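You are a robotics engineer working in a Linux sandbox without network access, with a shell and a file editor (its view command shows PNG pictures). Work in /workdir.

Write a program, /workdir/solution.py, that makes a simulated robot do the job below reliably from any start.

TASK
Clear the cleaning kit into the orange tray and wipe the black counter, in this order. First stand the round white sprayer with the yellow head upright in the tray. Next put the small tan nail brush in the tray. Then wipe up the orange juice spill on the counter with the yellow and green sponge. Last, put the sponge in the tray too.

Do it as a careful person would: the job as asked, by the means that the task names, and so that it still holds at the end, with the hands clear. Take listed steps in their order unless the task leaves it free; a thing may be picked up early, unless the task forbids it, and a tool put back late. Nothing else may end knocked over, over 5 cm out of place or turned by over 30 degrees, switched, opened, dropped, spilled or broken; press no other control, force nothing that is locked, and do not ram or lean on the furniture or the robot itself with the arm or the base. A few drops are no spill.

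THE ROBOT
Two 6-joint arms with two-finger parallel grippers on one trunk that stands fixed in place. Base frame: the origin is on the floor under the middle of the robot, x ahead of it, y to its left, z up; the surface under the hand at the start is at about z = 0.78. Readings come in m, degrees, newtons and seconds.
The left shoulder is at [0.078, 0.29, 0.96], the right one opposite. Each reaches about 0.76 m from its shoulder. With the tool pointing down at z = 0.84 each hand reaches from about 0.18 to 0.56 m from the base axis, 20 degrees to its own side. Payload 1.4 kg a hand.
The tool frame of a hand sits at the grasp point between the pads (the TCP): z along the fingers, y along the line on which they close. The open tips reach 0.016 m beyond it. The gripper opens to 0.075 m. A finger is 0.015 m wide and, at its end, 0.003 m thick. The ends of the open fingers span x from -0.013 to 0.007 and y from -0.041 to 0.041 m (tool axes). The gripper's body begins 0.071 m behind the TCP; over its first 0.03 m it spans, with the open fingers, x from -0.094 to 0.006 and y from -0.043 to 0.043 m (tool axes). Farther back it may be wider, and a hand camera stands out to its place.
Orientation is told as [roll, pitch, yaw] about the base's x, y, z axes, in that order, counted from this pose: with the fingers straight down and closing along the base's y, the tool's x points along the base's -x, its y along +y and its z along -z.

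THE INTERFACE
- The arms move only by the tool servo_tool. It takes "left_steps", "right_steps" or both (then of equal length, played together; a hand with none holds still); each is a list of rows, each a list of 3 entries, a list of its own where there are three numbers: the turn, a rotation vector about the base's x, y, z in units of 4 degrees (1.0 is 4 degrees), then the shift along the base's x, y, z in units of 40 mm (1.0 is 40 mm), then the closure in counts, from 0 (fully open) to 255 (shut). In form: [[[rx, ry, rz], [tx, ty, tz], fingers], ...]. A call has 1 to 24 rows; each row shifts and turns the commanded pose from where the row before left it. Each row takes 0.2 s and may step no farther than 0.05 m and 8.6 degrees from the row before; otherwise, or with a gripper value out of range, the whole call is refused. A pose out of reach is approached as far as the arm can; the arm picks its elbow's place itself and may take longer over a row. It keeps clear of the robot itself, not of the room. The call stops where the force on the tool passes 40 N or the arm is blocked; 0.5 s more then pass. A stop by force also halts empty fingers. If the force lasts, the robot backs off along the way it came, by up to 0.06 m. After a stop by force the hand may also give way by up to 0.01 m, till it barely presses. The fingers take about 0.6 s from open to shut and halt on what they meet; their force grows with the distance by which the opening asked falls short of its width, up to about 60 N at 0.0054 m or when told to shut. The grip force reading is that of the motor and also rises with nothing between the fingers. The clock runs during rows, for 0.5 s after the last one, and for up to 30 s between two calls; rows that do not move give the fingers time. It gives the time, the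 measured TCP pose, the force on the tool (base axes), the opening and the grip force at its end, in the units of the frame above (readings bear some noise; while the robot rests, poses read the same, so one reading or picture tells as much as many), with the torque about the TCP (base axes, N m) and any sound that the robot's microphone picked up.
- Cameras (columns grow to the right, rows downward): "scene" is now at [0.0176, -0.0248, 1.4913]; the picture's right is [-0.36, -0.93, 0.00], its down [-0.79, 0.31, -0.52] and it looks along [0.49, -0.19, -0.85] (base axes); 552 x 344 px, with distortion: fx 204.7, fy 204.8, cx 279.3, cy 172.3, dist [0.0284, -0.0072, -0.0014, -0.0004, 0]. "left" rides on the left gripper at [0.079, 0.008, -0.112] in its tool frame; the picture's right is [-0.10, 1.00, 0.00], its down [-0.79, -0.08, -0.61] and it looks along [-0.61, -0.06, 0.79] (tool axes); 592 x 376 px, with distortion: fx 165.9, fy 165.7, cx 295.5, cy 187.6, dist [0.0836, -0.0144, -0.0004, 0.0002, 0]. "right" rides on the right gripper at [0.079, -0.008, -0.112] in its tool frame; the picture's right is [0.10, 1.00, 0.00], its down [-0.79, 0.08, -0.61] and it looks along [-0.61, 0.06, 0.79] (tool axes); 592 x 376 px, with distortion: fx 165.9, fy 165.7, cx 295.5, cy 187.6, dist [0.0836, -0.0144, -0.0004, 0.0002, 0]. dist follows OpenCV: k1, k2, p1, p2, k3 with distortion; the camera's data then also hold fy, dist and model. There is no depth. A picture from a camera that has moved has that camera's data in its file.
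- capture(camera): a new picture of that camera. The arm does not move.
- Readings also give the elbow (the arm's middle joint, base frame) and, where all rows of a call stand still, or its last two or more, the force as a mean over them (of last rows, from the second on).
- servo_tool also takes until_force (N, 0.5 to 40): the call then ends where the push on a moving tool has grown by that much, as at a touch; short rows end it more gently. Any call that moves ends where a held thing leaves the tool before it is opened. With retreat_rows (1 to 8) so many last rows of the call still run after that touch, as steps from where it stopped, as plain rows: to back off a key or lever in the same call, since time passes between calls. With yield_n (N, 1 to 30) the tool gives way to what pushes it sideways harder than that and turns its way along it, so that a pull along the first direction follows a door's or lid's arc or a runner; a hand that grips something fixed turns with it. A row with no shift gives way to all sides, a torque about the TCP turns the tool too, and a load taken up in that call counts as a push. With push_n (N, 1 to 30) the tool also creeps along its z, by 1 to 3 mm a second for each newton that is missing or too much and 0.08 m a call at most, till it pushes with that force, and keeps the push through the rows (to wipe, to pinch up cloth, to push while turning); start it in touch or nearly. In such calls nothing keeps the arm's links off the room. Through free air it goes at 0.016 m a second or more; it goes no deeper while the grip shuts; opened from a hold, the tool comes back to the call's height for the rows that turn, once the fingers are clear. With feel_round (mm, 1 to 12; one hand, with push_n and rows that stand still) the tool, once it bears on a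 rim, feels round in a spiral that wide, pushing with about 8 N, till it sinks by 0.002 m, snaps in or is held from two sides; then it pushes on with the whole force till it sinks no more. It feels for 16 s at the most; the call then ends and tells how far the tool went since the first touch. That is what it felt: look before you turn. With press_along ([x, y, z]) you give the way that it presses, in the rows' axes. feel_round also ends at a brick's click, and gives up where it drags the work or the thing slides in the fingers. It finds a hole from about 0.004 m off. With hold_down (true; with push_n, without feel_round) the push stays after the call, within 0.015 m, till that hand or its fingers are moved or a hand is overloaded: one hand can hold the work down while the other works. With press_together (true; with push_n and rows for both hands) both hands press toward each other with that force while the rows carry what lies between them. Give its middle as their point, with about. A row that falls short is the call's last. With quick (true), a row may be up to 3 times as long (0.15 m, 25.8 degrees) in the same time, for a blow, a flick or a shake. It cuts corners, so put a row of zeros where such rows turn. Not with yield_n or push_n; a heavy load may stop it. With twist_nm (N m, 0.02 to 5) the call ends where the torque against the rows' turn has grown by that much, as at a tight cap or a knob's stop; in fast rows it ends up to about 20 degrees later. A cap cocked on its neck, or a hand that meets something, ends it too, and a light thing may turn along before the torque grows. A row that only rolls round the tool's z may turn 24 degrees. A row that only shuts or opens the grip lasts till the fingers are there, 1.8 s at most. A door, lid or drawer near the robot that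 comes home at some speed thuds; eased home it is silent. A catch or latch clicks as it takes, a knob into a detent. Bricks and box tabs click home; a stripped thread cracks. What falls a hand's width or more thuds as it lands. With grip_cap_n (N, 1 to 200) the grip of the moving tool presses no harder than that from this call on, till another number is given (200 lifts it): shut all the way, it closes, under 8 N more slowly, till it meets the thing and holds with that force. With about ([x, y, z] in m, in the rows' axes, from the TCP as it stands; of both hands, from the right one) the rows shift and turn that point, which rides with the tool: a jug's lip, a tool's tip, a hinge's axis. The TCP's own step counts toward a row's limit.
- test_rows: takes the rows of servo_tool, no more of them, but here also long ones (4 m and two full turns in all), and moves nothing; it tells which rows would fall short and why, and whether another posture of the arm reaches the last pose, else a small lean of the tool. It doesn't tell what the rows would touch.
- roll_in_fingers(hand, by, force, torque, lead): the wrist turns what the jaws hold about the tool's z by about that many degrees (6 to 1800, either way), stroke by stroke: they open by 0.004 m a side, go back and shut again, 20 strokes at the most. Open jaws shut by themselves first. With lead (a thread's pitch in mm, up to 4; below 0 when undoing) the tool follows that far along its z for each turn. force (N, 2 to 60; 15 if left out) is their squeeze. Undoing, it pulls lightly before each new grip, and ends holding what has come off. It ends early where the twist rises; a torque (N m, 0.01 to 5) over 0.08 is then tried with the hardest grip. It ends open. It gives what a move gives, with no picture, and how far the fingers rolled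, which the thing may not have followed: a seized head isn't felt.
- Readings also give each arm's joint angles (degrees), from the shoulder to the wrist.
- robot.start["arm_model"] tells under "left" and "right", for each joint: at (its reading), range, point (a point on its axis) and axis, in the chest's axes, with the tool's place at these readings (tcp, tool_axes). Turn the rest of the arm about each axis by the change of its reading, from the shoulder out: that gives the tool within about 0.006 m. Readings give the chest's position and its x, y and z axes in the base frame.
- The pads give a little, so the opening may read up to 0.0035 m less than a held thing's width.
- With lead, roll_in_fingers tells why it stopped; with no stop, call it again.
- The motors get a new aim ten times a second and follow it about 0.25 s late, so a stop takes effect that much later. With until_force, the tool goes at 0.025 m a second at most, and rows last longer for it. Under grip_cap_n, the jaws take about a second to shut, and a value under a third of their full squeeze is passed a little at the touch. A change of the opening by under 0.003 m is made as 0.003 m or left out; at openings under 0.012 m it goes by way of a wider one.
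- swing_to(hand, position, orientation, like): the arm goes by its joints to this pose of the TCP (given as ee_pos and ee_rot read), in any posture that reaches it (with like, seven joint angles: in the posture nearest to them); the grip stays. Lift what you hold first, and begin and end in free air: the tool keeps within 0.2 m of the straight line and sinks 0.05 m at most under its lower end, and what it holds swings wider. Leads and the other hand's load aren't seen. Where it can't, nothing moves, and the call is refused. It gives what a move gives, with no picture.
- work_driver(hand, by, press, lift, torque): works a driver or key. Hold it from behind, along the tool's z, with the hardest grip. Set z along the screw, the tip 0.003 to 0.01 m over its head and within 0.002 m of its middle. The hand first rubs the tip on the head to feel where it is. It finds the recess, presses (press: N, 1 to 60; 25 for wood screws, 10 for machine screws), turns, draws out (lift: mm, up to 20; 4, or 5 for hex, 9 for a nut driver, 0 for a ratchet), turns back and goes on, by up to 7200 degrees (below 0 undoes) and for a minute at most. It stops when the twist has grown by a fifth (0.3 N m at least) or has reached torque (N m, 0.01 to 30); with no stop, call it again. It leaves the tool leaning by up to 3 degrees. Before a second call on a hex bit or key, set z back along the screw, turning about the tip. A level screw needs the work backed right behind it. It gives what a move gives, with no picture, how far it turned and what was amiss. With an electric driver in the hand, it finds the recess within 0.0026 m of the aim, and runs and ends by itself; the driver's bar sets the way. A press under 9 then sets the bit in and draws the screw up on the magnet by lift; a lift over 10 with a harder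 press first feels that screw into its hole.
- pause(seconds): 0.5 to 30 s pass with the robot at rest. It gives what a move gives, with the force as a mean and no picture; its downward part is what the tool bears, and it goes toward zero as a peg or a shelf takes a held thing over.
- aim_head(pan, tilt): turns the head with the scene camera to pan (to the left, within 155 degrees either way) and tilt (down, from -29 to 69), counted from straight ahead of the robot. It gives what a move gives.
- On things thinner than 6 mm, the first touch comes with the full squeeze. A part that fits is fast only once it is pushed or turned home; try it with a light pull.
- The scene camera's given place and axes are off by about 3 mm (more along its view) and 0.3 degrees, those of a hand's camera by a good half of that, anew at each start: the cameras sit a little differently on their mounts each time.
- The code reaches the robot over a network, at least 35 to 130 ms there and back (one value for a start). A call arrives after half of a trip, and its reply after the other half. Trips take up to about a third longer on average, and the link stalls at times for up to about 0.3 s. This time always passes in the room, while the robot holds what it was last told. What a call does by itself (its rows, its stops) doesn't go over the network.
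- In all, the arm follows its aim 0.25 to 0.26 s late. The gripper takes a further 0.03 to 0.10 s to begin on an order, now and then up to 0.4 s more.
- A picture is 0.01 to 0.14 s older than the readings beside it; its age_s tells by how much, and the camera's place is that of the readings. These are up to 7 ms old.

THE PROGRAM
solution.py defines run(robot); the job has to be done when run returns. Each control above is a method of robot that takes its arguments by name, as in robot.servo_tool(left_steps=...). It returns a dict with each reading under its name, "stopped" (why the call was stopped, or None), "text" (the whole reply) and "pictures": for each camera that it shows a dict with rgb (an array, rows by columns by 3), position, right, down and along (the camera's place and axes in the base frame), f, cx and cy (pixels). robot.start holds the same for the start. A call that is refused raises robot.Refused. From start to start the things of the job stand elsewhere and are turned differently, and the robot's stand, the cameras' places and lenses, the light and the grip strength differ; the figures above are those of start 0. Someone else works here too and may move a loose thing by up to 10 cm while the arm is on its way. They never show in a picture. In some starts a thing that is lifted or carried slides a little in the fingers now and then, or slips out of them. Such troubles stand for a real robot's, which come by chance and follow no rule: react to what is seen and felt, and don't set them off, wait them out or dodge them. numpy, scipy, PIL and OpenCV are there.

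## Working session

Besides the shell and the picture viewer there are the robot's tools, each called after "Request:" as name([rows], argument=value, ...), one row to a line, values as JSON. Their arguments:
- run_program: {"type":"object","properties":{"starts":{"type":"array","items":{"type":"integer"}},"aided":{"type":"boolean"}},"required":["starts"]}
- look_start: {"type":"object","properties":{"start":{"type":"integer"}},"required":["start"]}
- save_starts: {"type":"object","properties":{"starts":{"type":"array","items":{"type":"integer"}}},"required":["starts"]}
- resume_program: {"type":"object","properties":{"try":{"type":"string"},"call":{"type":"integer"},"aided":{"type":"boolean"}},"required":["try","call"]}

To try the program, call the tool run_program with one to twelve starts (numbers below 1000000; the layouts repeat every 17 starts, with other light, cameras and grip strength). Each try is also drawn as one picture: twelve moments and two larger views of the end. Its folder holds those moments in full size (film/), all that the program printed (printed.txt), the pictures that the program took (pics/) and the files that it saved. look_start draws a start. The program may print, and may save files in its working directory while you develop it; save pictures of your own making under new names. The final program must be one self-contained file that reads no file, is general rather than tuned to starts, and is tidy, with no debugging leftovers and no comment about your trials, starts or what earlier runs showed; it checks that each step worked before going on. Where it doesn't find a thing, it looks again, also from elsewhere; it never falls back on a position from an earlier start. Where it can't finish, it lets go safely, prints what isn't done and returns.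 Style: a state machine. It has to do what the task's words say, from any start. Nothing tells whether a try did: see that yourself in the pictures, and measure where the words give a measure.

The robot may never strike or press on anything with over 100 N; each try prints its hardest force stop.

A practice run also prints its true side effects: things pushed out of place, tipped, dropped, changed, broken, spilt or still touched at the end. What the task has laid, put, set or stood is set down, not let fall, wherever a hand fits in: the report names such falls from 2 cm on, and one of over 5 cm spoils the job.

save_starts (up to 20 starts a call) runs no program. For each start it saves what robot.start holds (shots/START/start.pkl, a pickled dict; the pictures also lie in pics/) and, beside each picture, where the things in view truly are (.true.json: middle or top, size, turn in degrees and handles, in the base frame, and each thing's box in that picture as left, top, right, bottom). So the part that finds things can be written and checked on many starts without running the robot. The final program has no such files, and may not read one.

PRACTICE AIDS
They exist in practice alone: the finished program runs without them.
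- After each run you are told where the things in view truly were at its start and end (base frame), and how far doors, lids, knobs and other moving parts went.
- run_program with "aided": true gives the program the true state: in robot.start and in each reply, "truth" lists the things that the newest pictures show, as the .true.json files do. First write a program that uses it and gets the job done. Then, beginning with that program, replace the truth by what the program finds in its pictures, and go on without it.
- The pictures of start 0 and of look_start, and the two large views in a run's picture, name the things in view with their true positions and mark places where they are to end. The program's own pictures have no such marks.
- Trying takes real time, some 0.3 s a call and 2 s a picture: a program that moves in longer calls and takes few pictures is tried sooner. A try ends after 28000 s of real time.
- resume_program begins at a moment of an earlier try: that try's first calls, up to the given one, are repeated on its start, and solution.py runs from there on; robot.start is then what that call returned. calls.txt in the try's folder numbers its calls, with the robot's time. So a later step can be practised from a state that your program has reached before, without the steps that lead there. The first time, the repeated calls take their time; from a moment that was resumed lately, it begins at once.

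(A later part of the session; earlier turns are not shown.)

```bash
cd /workdir; ls -la . src dev runs; cat src/10_geometry.py src/20_shapes.py
```

```text
.:
total 48
drwxr-xr-x  9 agent agent 4096 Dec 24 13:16 .
drwxr-xr-x 22 root  root  4096 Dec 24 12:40 ..
drwxr-xr-x  2 agent agent 4096 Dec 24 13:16 dev
drwxr-xr-x  2 agent agent 4096 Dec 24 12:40 pics
drwxr-xr-x  4 agent agent 4096 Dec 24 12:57 runs
drwxr-xr-x 36 agent agent 4096 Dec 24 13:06 shots
-rw-r--r--  1 agent agent 4929 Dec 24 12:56 solution.py
drwxr-xr-x  2 agent agent 4096 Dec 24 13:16 src
drwxr-xr-x  3 agent agent 4096 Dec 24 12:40 start0
drwxr-xr-x  2 agent agent 4096 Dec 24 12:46 viz

dev:
total 112
drwxr-xr-x 2 agent agent  4096 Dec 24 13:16 .
drwxr-xr-x 9 agent agent  4096 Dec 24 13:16 ..
-rw-r--r-- 1 agent agent  3415 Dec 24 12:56 base0.py
-rw-r--r-- 1 agent agent   404 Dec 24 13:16 build.py
-rw-r--r-- 1 agent agent  1591 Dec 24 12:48 cam.py
-rw-r--r-- 1 agent agent 22385 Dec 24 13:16 core.py
-rw-r--r-- 1 agent agent  1519 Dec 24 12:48 kin.py
-rw-r--r-- 1 agent agent  5260 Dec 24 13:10 per.py
-rw-r--r-- 1 agent agent   987 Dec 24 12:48 t1.py
-rw-r--r-- 1 agent agent  1921 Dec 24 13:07 t10.py
-rw-r--r-- 1 agent agent   705 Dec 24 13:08 t11.py
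-rw-r--r-- 1 agent agent  3606 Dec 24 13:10 t12.py
-rw-r--r-- 1 agent agent  1329 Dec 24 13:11 t13.py
-rw-r--r-- 1 agent agent   834 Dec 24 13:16 t14.py
-rw-r--r-- 1 agent agent   986 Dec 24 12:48 t2.py
-rw-r--r-- 1 agent agent  2851 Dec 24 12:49 t3.py
-rw-r--r-- 1 agent agent   856 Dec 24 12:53 t4.py
-rw-r--r-- 1 agent agent  1626 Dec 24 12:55 t5.py
-rw-r--r-- 1 agent agent   539 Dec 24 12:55 t6.py
-rw-r--r-- 1 agent agent  1615 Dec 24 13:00 t7.py
-rw-r--r-- 1 agent agent   874 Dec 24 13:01 t8.py
-rw-r--r-- 1 agent agent   922 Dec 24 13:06 t9.py

runs:
total 16
drwxr-xr-x 4 agent agent 4096 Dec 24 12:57 .
drwxr-xr-x 9 agent agent 4096 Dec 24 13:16 ..
drwxr-xr-x 4 agent agent 4096 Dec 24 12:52 002_start8
drwxr-xr-x 4 agent agent 4096 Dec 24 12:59 003_start9

src:
total 40
drwxr-xr-x 2 agent agent  4096 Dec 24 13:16 .
drwxr-xr-x 9 agent agent  4096 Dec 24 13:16 ..
-rw-r--r-- 1 agent agent  5084 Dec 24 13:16 10_geometry.py
-rw-r--r-- 1 agent agent  4827 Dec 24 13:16 20_shapes.py
-rw-r--r-- 1 agent agent 12474 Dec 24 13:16 30_vision.py
"""Clear the cleaning kit into the orange tray and wipe the juice off the counter.

A state machine (class Job) does the four steps in order and looks at the result of each.
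Things are found by fitting their outlines in the pictures. The tray also serves as the target
against which the arms' joint readings are calibrated. Lengths are in metres, angles in degrees,
and a pose is a 4 x 4 matrix in the base frame; most functions also take stacks of poses.
"""
import itertools

import cv2
import numpy as np
from scipy.ndimage import gaussian_filter1d, map_coordinates
from scipy.spatial.transform import Rotation

COUNTER = 0.78
X, Y, Z = np.eye(3)


class Setback(Exception):
    """A step did not go as planned and has to be tried again."""


# ---------------------------------------------------------------- geometry

def unit(v):
    return v / (np.linalg.norm(v, axis=-1, keepdims=True) + 1e-12)


def wrap(angle, period=360.0):
    return (angle + period / 2) % period - period / 2


def shift(offset):
    offset = np.asarray(offset, float)
    pose = np.tile(np.eye(4), offset.shape[:-1] + (1, 1))
    pose[..., :3, 3] = offset
    return pose


def turn(rotvec):
    rotvec = np.asarray(rotvec, float)
    pose = np.tile(np.eye(4), rotvec.shape[:-1] + (1, 1))
    matrices = Rotation.from_rotvec(rotvec.reshape(-1, 3), degrees=True).as_matrix()
    pose[..., :3, :3] = matrices.reshape(rotvec.shape[:-1] + (3, 3))
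    return pose


def about(axis, angle):
    return turn(np.multiply.outer(angle, axis))


def upright(x, y, z, yaw):
    return shift(np.stack(np.broadcast_arrays(x, y, z), -1)) @ about(Z, yaw)


def tool_turn(heading, lean=0.0, roll=0.0):
    """Fingers down, their tips swung toward the heading by lean, the camera behind them."""
    return about(Z, heading) @ about(X, roll) @ about(Y, 180.0 - np.asarray(lean))


def place_of(pose):
    return pose[..., :3, 3]


def yaw_of(pose):
    return np.degrees(np.arctan2(pose[..., 1, 0], pose[..., 0, 0]))


def tilt_of(pose):
    return np.degrees(np.arccos(np.clip(pose[..., 2, 2], -1, 1)))


def inverse(pose):
    return np.linalg.inv(pose)


def apply(pose, points):
    return points @ np.swapaxes(pose[..., :3, :3], -1, -2) + pose[..., None, :3, 3]


def difference(start, end):
    """The rotation vector and the shift that lead from one pose to another."""
    rotation = Rotation.from_matrix(end[:3, :3] @ start[:3, :3].T)
    return rotation.as_rotvec(degrees=True), place_of(end) - place_of(start)


def displaced(pose, rotvec, offset):
    """The pose turned about its own origin and shifted, both in the base's axes."""
    return shift(place_of(pose) + offset) @ turn(rotvec) @ shift(-place_of(pose)) @ pose


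def between(start, end, step, step_angle=5.0):
    """Evenly spaced poses on the straight way after start, up to end."""
    rotvec, offset = difference(start, end)
    count = int(max(1, np.ceil(np.linalg.norm(offset) / step),
                    np.ceil(np.linalg.norm(rotvec) / step_angle)))
    share = np.arange(1, count + 1)[:, None] / count
    return displaced(start, share * rotvec, share * offset)


def grid(*ranges):
    """All combinations of the ranges, as one array for each."""
    return np.array(list(itertools.product(*ranges)), float).T


def corners(xs, ys, zs):
    return grid(xs, ys, zs).T


def slab(length, width, radius, *heights):
    """The outline of a rounded rectangle at each of the heights."""
    angle = np.radians(np.add.outer([0, 90, 180, 270], np.linspace(0, 90, 5)))
    x = np.array([[1], [-1], [-1], [1]]) * (length / 2 - radius) + radius * np.cos(angle)
    y = np.array([[1], [1], [-1], [-1]]) * (width / 2 - radius) + radius * np.sin(angle)
    return np.vstack([np.c_[x.ravel(), y.ravel(), np.full(x.size, z)] for z in heights])


def lathe(*profile):
    """Rings round the z axis, each given as (radius, height)."""
    angle = np.linspace(0, 2 * np.pi, 20, endpoint=False)
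    return np.vstack([np.c_[r * np.cos(angle), r * np.sin(angle), np.full(20, z)]
                      for r, z in profile])


def box_distance(points, low, high):
    """Signed distance of points from an axis-parallel box."""
    out = np.maximum(np.subtract(low, points), np.subtract(points, high))
    return np.linalg.norm(np.maximum(out, 0), axis=-1) + np.minimum(out.max(-1), 0)


def robust_fit(residuals, spread, scales, start=None):
    """Parameters, expected within spread of zero, that bring most residuals (pixels) to zero."""
    spread = np.asarray(spread, float)
    x = np.zeros(len(spread)) if start is None else start / spread
    steps = np.eye(len(x)) * 1e-3
    for scale in scales:
        for _ in range(6):
            r = residuals(x * spread)
            slope = np.stack([(residuals((x + s) * spread) - r) * 1e3 for s in steps], 1)
            weighted = slope.T * (0.5 / (1 + (r / scale) ** 2) ** 2)
            change = np.linalg.solve(weighted @ slope + np.eye(len(x)), -weighted @ r - x)
            x = x + change
            if np.abs(change).max() < 0.003:
                break
    return x * spread, residuals(x * spread)


# ---------------------------------------------------------------- shapes
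# A thing's frame lies in the middle of its underside, x along its length (or its nozzle).
# "parts" gives, for each colour, the convex solids that make up its outline.

class Tray:
    name = "tray"
    floor, rim = 0.004, 0.058
    half_floor = np.array([0.112, 0.080])
    parts = {"orange": [
        np.vstack([slab(0.276, 0.213, 0.021, 0.0485, 0.0535), slab(0.265, 0.202, 0.016, rim)]),
        np.vstack([slab(0.222, 0.163, 0.011, 0.0005), slab(0.260, 0.194, 0.011, 0.052)])]}

    @classmethod
    def distance(cls, points):
        """Signed distance from the walls and the rim."""
        height = points[..., 2]
        out = box_distance(points[..., :2], -cls.half_floor, cls.half_floor)
        flare = 0.014 * np.clip(height / 0.05, 0, 1)
        wall = np.maximum(np.maximum(flare - out, out - flare - 0.005), height - cls.rim)
        lip = box_distance(np.stack([out, height], -1), [0.014, 0.048], [0.027, cls.rim])
        return np.minimum(wall, lip)


class Block:
    """A flat, box-like thing that is taken across its width."""

    @classmethod
    def distance(cls, points):
        return box_distance(points, cls.size * [-0.5, -0.5, 0], cls.size * [0.5, 0.5, 1])

    @classmethod
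    def skin(cls):
        return corners(np.linspace(-0.5, 0.5, 7), (-0.5, 0, 0.5), (0, 1)) * cls.size


class Brush(Block):
    name = "nail brush"
    size = np.array([0.095, 0.036, 0.034])
    parts = {"tan": [np.vstack([slab(0.0946, 0.0356, 0.012, 0.018, 0.0295),
                                slab(0.0866, 0.0276, 0.008, 0.034)])]}


class Sponge(Block):
    name = "sponge"
    size = np.array([0.094, 0.064, 0.032])
    parts = {"sponge": [slab(0.0905, 0.062, 0.003, 0.002, 0.0295)]}


class Sprayer:
    name = "sprayer"
    profile = ((0.036, 0), (0.040, 0.015), (0.044, 0.05), (0.0435, 0.065), (0.040, 0.08),
               (0.032, 0.097), (0.021, 0.109), (0.013, 0.114))
    head = np.array([[x, y, z] for y in (-0.0085, 0.0085) for x, z in (
        (-0.023, 0.163), (-0.022, 0.175), (-0.003, 0.189), (0.047, 0.188), (0.047, 0.174),
        (0.005, 0.164))])
    parts = {"yellow": [head, lathe((0.0105, 0.143), (0.0105, 0.166))],
             "white": [lathe(*profile), lathe((0.013, 0.11), (0.013, 0.125))]}

    @classmethod
    def distance(cls, points):
        off_axis = np.linalg.norm(points[..., :2], axis=-1)
        along = points[..., 2] - np.clip(points[..., 2], 0.02, 0.07)
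        return np.min([np.hypot(off_axis, along) - 0.045,
                       box_distance(points, [-0.016, -0.016, 0.11], [0.016, 0.016, 0.145]),
                       box_distance(points, [-0.024, -0.01, 0.143], [0.058, 0.01, 0.19]),
                       box_distance(points, [0.025, -0.006, 0.112], [0.066, 0.006, 0.17])], 0)

    @classmethod
    def skin(cls):
        return np.vstack([lathe(*cls.profile[:6]), cls.head, [[0.066, 0, 0.114], [0.058, 0, 0.18]]])


class Gripper:
    """The hand's shape in its tool frame."""
    widest = 0.075
    # Cross-sections of a finger: z, x of its back and front edges, thickness.
    finger = np.array([[0.016, -0.008, 0.007, 0.003], [-0.005, -0.022, 0.008, 0.007],
                       [-0.045, -0.051, 0.011, 0.018], [-0.066, -0.060, 0.010, 0.024]])

    @classmethod
    def solids(cls, opening):
        """The convex solids that hide part of the hand camera's picture."""
        half = opening / 2
        solids = [corners((-0.094, 0.006), (-0.048, 0.048), (-0.085, -0.06)),
                  corners((-0.075, -0.014), (-0.03, 0.03), (-0.18, -0.07)),
                  corners((-0.094, 0.01), (-half - 0.024, half + 0.024), (-0.07, -0.06))]
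        for side in (-1, 1):
            solids.append(np.vstack([corners((back, front), (side * half, side * (half + t)), (z,))
                                     for z, back, front, t in cls.finger]))
        return solids

    @classmethod
    def fingers(cls, opening):
        depth = np.linspace(-0.016, 0.056, 10)
        back, front, thick = (np.interp(depth, -cls.finger[:, 0], cls.finger[:, k]) for k in (1, 2, 3))
        return np.vstack([corners((b, (b + f) / 2, f), side * (opening / 2 + np.array([0, t])), (-d,))
                          for d, b, f, t in zip(depth, back, front, thick) for side in (-1, 1)])

    @classmethod
    def body(cls, opening):
        half = max(0.048, opening / 2 + 0.024)
        return np.vstack([
            corners(np.linspace(-0.094, 0.01, 6), np.linspace(-half, half, 7), (-0.058,)),
            corners((-0.094, -0.044, 0.006), (-0.045, 0, 0.045), (-0.08, -0.10)),
            corners((-0.074, -0.014), (-0.025, 0.025), (-0.125, -0.15)),
            corners((0.02, 0.045), (-0.012, 0.012), (-0.116,)),
            corners((0.071, 0.086, 0.101), (-0.021, 0.021), (-0.136, -0.107))])
```

```bash
cd /workdir; cat src/30_vision.py; cat dev/kin.py; cat dev/build.py; cat dev/t14.py
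```

```text
# ---------------------------------------------------------------- vision

class View:
    """A picture and its camera. For a hand camera, hand is the tool's pose as it was read."""

    # Hue range, saturation range and least brightness (of 255).
    COLOURS = {"orange": (4, 20, 0.30, 1.0, 30), "tan": (24, 42, 0.28, 0.85, 32),
               "green": (85, 165, 0.24, 1.0, 14), "yellow": (43, 68, 0.40, 1.0, 20)}

    def __init__(self, picture, hand=None, opening=None):
        axes = np.array([picture["right"], picture["down"], picture["along"]], float).T
        self.pose = shift(picture["position"])
        self.pose[:3, :3] = Rotation.from_matrix(axes).as_matrix()
        self.focal = picture["f"]
        self.matrix = np.array([[picture["f"], 0, picture["cx"]],
                                [0, picture.get("fy", picture["f"]), picture["cy"]], [0, 0, 1.0]])
        self.lens = np.array(picture.get("dist", np.zeros(5)), float)
        self.image = cv2.GaussianBlur(np.asarray(picture["rgb"], np.float32), (0, 0), 0.7)
        self.hue, self.saturation, value = cv2.split(cv2.cvtColor(self.image / 255, cv2.COLOR_RGB2HSV))
        self.value = value * 255
        hidden = np.ones(self.value.shape, bool)
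        hidden[1:-1, 1:-1] = False
        if hand is not None:
            hidden |= self.silhouette(hand, Gripper.solids(opening))
        self.hidden = grown(hidden, 4)

    def project(self, points):
        """Pixels of base-frame points."""
        local = apply(inverse(self.pose), points)
        x, y = np.moveaxis(local[..., :2] / np.maximum(local[..., 2:], 1e-3), -1, 0)
        k1, k2, p1, p2, k3 = self.lens
        r = np.minimum(x * x + y * y, 4.5)
        gain = 1 + r * (k1 + r * (k2 + r * k3))
        flat = np.stack([x * gain + 2 * p1 * x * y + p2 * (r + 2 * x * x),
                         y * gain + 2 * p2 * x * y + p1 * (r + 2 * y * y)], -1)
        return np.clip(flat * np.diag(self.matrix)[:2] + self.matrix[:2, 2], -3000, 3000)

    def rays(self, pixels):
        """Directions of pixels in the camera's own axes."""
        if len(pixels) == 0:
            return np.zeros((0, 3))
        flat = cv2.undistortPointsIter(np.asarray(pixels, float).reshape(-1, 1, 2), self.matrix,
                                       self.lens, None, None, (3, 30, 1e-6))[:, 0]
        return unit(np.c_[flat, np.ones(len(flat))])

    def on_level(self, pixels, height):
        """Where the pixels' rays come down to that height."""
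        rays = self.rays(pixels) @ self.pose[:3, :3].T
        eye = place_of(self.pose)
        return eye + rays * ((height - eye[2]) / np.minimum(rays[:, 2], -0.02))[:, None]

    def silhouette(self, pose, solids):
        mask = np.zeros(self.value.shape, np.uint8)
        for solid in solids:
            points = apply(pose, solid)
            points = points[apply(inverse(self.pose), points)[:, 2] > 0.005]
            if len(points) > 2:
                hull = cv2.convexHull(self.project(points).astype(np.float32))
                cv2.fillConvexPoly(mask, np.round(hull * 8).astype(np.int32), 1, shift=3)
        return mask > 0

    def mask(self, colour):
        if colour == "sponge":
            return cv2.morphologyEx((self.mask("green") | self.mask("yellow")).astype(np.uint8),
                                    cv2.MORPH_CLOSE, np.ones((3, 3))) > 0
        if colour == "white":
            return (self.saturation < 0.25) & (self.value > 62)
        hue0, hue1, least, most, dark = self.COLOURS[colour]
        return ((self.hue >= hue0) & (self.hue <= hue1) & (self.saturation >= least)
                & (self.saturation <= most) & (self.value >= dark))

    def outline(self, blob):
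        """Rays along the part of a blob's edge that is in plain view, to a fraction of a pixel."""
        contours = cv2.findContours(blob.astype(np.uint8), cv2.RETR_EXTERNAL, cv2.CHAIN_APPROX_NONE)[0]
        edge = gaussian_filter1d(max(contours, key=len)[:, 0].astype(float), 1.5, axis=0, mode="wrap")
        along = unit(np.roll(edge, -1, 0) - np.roll(edge, 1, 0))
        outward = np.c_[-along[:, 1], along[:, 0]]
        samples = edge[:, None] + outward[:, None] * np.arange(-3, 3.6, 0.5)[:, None]
        colour = np.stack([map_coordinates(self.image[..., k], samples[..., ::-1].transpose(2, 0, 1),
                                           order=1, mode="nearest") for k in range(3)], -1)
        contrast = colour[:, :1] - colour[:, -1:]
        strength = (contrast ** 2).sum(-1)
        inside = np.clip(((colour - colour[:, -1:]) * contrast).sum(-1) / (strength + 1e-6), 0, 1)
        column, row = np.round(edge).astype(int).T
        keep = ~self.hidden[row, column] & (strength[:, 0] > 100)
        pixels = (edge + outward * (inside.sum(1, keepdims=True) / 2 - 3.25))[keep]
        return self.rays(pixels[::1 + len(pixels) // 250])

    def gaps(self, pose, solids, rays):
        """By how many pixels each ray passes outside the solids, when they are at that pose."""
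        to_camera = inverse(self.pose) @ pose
        gaps = []
        for solid in solids:
            seen = unit(apply(to_camera, solid))
            axis = unit(seen.sum(0))
            across = unit(np.cross(axis, Y))
            flat = seen @ np.c_[across, np.cross(axis, across)] / np.maximum(seen @ axis, 0.05)[:, None]
            hull = seen[cv2.convexHull(flat.astype(np.float32), returnPoints=False)[:, 0]]
            gaps.append((rays @ unit(np.cross(np.roll(hull, -1, 0), hull)).T).max(1))
        return np.min(gaps, 0) * self.focal


def grown(mask, radius):
    disc = cv2.getStructuringElement(cv2.MORPH_ELLIPSE, (2 * radius + 1, 2 * radius + 1))
    return cv2.dilate(mask.astype(np.uint8), disc) > 0


def blobs(mask, least=15):
    """The mask's connected patches, largest first."""
    mask = cv2.morphologyEx(mask.astype(np.uint8), cv2.MORPH_OPEN, np.ones((3, 3)))
    _, labels, stats, _ = cv2.connectedComponentsWithStats(mask)
    order = 1 + np.argsort(-stats[1:, cv2.CC_STAT_AREA])
    return [labels == k for k in order if stats[k, cv2.CC_STAT_AREA] >= least]


def pixels_of(mask):
    return np.argwhere(mask)[:, ::-1]


def footprint(view, blob, height):
    """Middle, length, width and yaw of the smallest rectangle round a blob at that height."""
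    points = view.on_level(pixels_of(blob & grown(~blob, 1)), height)[:, :2]
    middle, sides, yaw = cv2.minAreaRect(points.astype(np.float32))
    return np.array(middle), max(sides), min(sides), yaw + (90 if sides[1] > sides[0] else 0)


def refine(view, shape, pose, edges, spread, scales=(6, 2.5, 1.0)):
    """Fit a pose to outline rays (by colour); spread holds the play in x, y, z and about them.

    Returns the pose and the share of the rays that lie on its outline.
    """
    free = np.flatnonzero(spread)

    def posed(x):
        change = np.zeros(6)
        change[free] = x
        return displaced(pose, change[3:], change[:3])

    def residuals(x):
        trial = posed(x)
        return np.concatenate([view.gaps(trial, shape.parts[c], rays) for c, rays in edges.items()])

    x, gaps = robust_fit(residuals, np.asarray(spread)[free], scales)
    return posed(x), np.mean(np.abs(gaps) < 1.3)


def filled(view, shape, pose, colour):
    """How much of a thing's visible silhouette has its colour, and how much of it is visible."""
    region = view.silhouette(pose, shape.parts[colour])
    visible = region & ~view.hidden
    return view.mask(colour)[visible].sum() / max(visible.sum(), 1), visible.sum() / max(region.sum(), 1)


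def find_tray(view, last=None):
    """The tray's pose; given its last pose, it may be partly hidden."""
    patches = blobs(view.mask("orange"), 150)
    if not patches:
        return None
    rays = np.vstack([view.outline(blob) for blob in patches[:1 if last is None else 3]])
    if len(rays) < 40:
        return None
    middle, _, _, yaw = footprint(view, patches[0], COUNTER + Tray.rim)
    guesses = [upright(*middle, COUNTER, yaw + extra) for extra in (0, 90)]
    pose, share = max((refine(view, Tray, guess, {"orange": rays}, (0.05, 0.05, 0, 0, 0, 20))
                       for guess in guesses + ([] if last is None else [last])), key=lambda f: f[1])
    return pose if share > (0.6 if last is None else 0.3) else None


def find_block(view, shape, near=None, reach=0.15, height_play=0.0):
    """The pose of the brush or the sponge lying flat, if given then within reach of a point."""
    (colour, _), = shape.parts.items()
    best, best_score = None, 0.62
    for blob in blobs(view.mask(colour), 40)[:8]:
        middle, length, _, yaw = footprint(view, blob, COUNTER + shape.size[2] - 0.006)
        rays = view.outline(blob)
        if not 0.04 < length < 0.26 or len(rays) < 20:
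            continue
        if near is not None and np.linalg.norm(middle - near[:2]) > reach:
            continue
        if shape is Sponge and not is_sponge_coloured(view, blob):
            continue
        for guess in block_guesses(view, shape, blob, middle, length, yaw):
            pose, share = refine(view, shape, guess, {colour: rays}, (0.03, 0.03, height_play, 0, 0, 30))
            fill, visible = filled(view, shape, pose, colour)
            score = outline_found(view, shape, pose, colour, rays) * fill + 0.05 * share
            if visible > 0.45 and abs(pose[2, 3] - COUNTER) < 0.02 and score > best_score:
                best, best_score = pose, score
            if score > 0.92:
                break
    return best


def block_guesses(view, shape, blob, middle, length, yaw):
    """Poses to start a fit from: the blob's own, then its ends, as it may run into a neighbour."""
    for extra in (0, 90, 45, -45):
        yield upright(*middle, COUNTER, yaw + extra)
    if length > 1.2 * shape.size[0]:
        for end, extra in itertools.product((-1, 1), (0, 90, 45, -45)):
            spare = length - (shape.size[0] if extra == 0 else 0.055)
            yield upright(*middle, COUNTER, yaw) @ upright(end * spare / 2, 0, 0, extra)


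def outline_found(view, shape, pose, colour, rays):
    """The share of a thing's expected outline along which an edge was seen."""
    region = view.silhouette(pose, shape.parts[colour])
    expected = pixels_of(region & grown(~region, 1) & ~view.hidden)
    rays = rays[np.abs(view.gaps(pose, shape.parts[colour], rays)) < 1.2 + len(expected) / 400]
    if len(expected) < 10 or len(rays) < 10:
        return 0.0
    nearest = np.arccos(np.clip(view.rays(expected) @ rays.T, -1, 1).max(1)) * view.focal
    return np.mean(nearest < 2.5)


def is_sponge_coloured(view, blob):
    """Green alone may be soap, yellow alone the sprayer; the sponge's green is the darker one."""
    green, yellow = (blob & view.mask("green")).sum(), (blob & view.mask("yellow")).sum()
    return green > 0.03 * blob.sum() and (yellow > 0.02 * blob.sum()
                                          or np.median(view.saturation[blob]) < 0.6)


def find_sprayer(view, height_play=0.0, last=None):
    """The pose of the sprayer standing upright."""
    best, best_score = None, 0.6
    for blob in blobs(view.mask("yellow") & (view.saturation > 0.72), 15)[:3]:
        middle, _, _, yaw = footprint(view, blob, COUNTER + 0.176)
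        edges = {"yellow": view.outline(blob)}
        if len(edges["yellow"]) < 12:
            continue
        guesses = [upright(*middle, COUNTER, yaw + extra) @ shift([-0.008, 0, 0])
                   for extra in (0, 180, 90, -90)]
        for guess in ([] if last is None else [last]) + guesses:
            pose, _ = refine(view, Sprayer, guess, edges, (0.03, 0.03, 0, 0, 0, 40), (4, 1.5))
            pose, score = fit_sprayer(view, pose, edges, (0.02, 0.02, height_play, 0, 0, 20))
            if score > best_score:
                best, best_score = pose, score
            if score > 0.88:
                return best
    return best


def fit_sprayer(view, pose, edges, spread):
    """Refine the sprayer's pose with the outline of its body as well; returns it with a score."""
    body = blobs(view.mask("white") & grown(view.silhouette(pose, Sprayer.parts["white"]), 9), 60)
    if not body:
        return pose, 0.0
    pose, _ = refine(view, Sprayer, pose, dict(edges, white=view.outline(body[0])), spread, (3, 1.0))
    on_head = np.mean(np.abs(view.gaps(pose, Sprayer.parts["yellow"], edges["yellow"])) < 1.5)
    fills = [filled(view, Sprayer, pose, colour)[0] for colour in Sprayer.parts]
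    return pose, (on_head + sum(fills)) / 3 if min(fills) > 0.45 else 0.0


import pickle, numpy as np
from scipy.spatial.transform import Rotation as Rot
from scipy.optimize import least_squares
R0=np.diag([-1.,1,-1])
def rpy2R(r): return Rot.from_euler('xyz',r,degrees=True).as_matrix()@R0
class Arm:
    def __init__(s,start,h):
        m=start['arm_model'][h]
        s.at=np.array(m['at']); s.rng=np.array(m['range']); s.pt=np.array(m['point']); s.ax=np.array(m['axis'])
        s.tcp=np.array(m['tcp']); s.T=np.array(m['tool_axes']).T
        s.c=np.array(start['chest position']); s.C=np.array(start['chest axes']).T
        s.idx=[0,1,3,4,5,6]
    def fk(s,q,pts=False):
        R=np.eye(3); t=np.zeros(3); P=[];A=[]
        for i in s.idx:
            P.append(s.c+s.C@(R@s.pt[i]+t)); A.append(s.C@R@s.ax[i])
            Ri=Rot.from_rotvec(s.ax[i]/np.linalg.norm(s.ax[i])*np.radians(q[i]-s.at[i])).as_matrix()
            t=t+R@(s.pt[i]-Ri@s.pt[i]); R=R@Ri
        p=s.c+s.C@(R@s.tcp+t); Rt=s.C@R@s.T
        return (p,Rt,np.array(P),np.array(A)) if pts else (p,Rt)
    def ik(s,p,R,q0=None):
        q=np.array(s.at if q0 is None else q0,float)
        for it in range(60):
            pp,RR,P,A=s.fk(q,True)
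            e=np.r_[p-pp,0.2*Rot.from_matrix(R@RR.T).as_rotvec()]
            if np.linalg.norm(e)<2e-4: break
            J=np.vstack([np.cross(A,pp-P).T,0.2*A.T])
            dq=J.T@np.linalg.solve(J@J.T+1e-4*np.eye(6),e)
            dq*=min(1,0.4/np.abs(dq).max())
            q[s.idx]+=np.degrees(dq); q=np.clip(q,s.rng[:,0],s.rng[:,1])
        return q,np.linalg.norm(e)
import glob, sys
src=''.join(open(f).read() for f in sorted(glob.glob('/workdir/src/[0-9]*.py')))
open('/workdir/dev/core.py','w').write(src)
mode=sys.argv[1] if len(sys.argv)>1 else 'dev'
if mode=='final': open('/workdir/solution.py','w').write(src)
elif mode!='core': open('/workdir/solution.py','w').write(src+open('/workdir/dev/wrap.py').read()+(open(sys.argv[2]).read() if len(sys.argv)>2 else ''))
import sys,time; sys.path.insert(0,'dev')
from core import *
import pickle
from cam import truth
from per import sponge_yaw
np.set_printoptions(precision=1,suppress=True,linewidth=170)
def err(p,c,yaw,per):
    return 'None'.ljust(22) if p is None else ('%5.1f %5.1f %6.1f'%(*(place_of(p)[:2]-c[:2])*1000,wrap(yaw_of(p)-yaw,per))).ljust(22)
for s in range(34):
    d=pickle.load(open(f'shots/{s}/start.pkl','rb')); th=truth(s%17); t=time.process_time(); V=View(d['pictures']['scene'])
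    print('%2d'%s,err(find_tray(V),th['orange tray']['centre'],th['orange tray']['yaw'],180),err(find_sprayer(V),th['water sprayer']['centre'],90,360),
      err(find_block(V,Brush),th['nail brush']['centre'],th['nail brush']['yaw'],180),err(find_block(V,Sponge),th['sponge']['centre'],sponge_yaw(th['sponge']),180),'%.1fs'%(time.process_time()-t))
```

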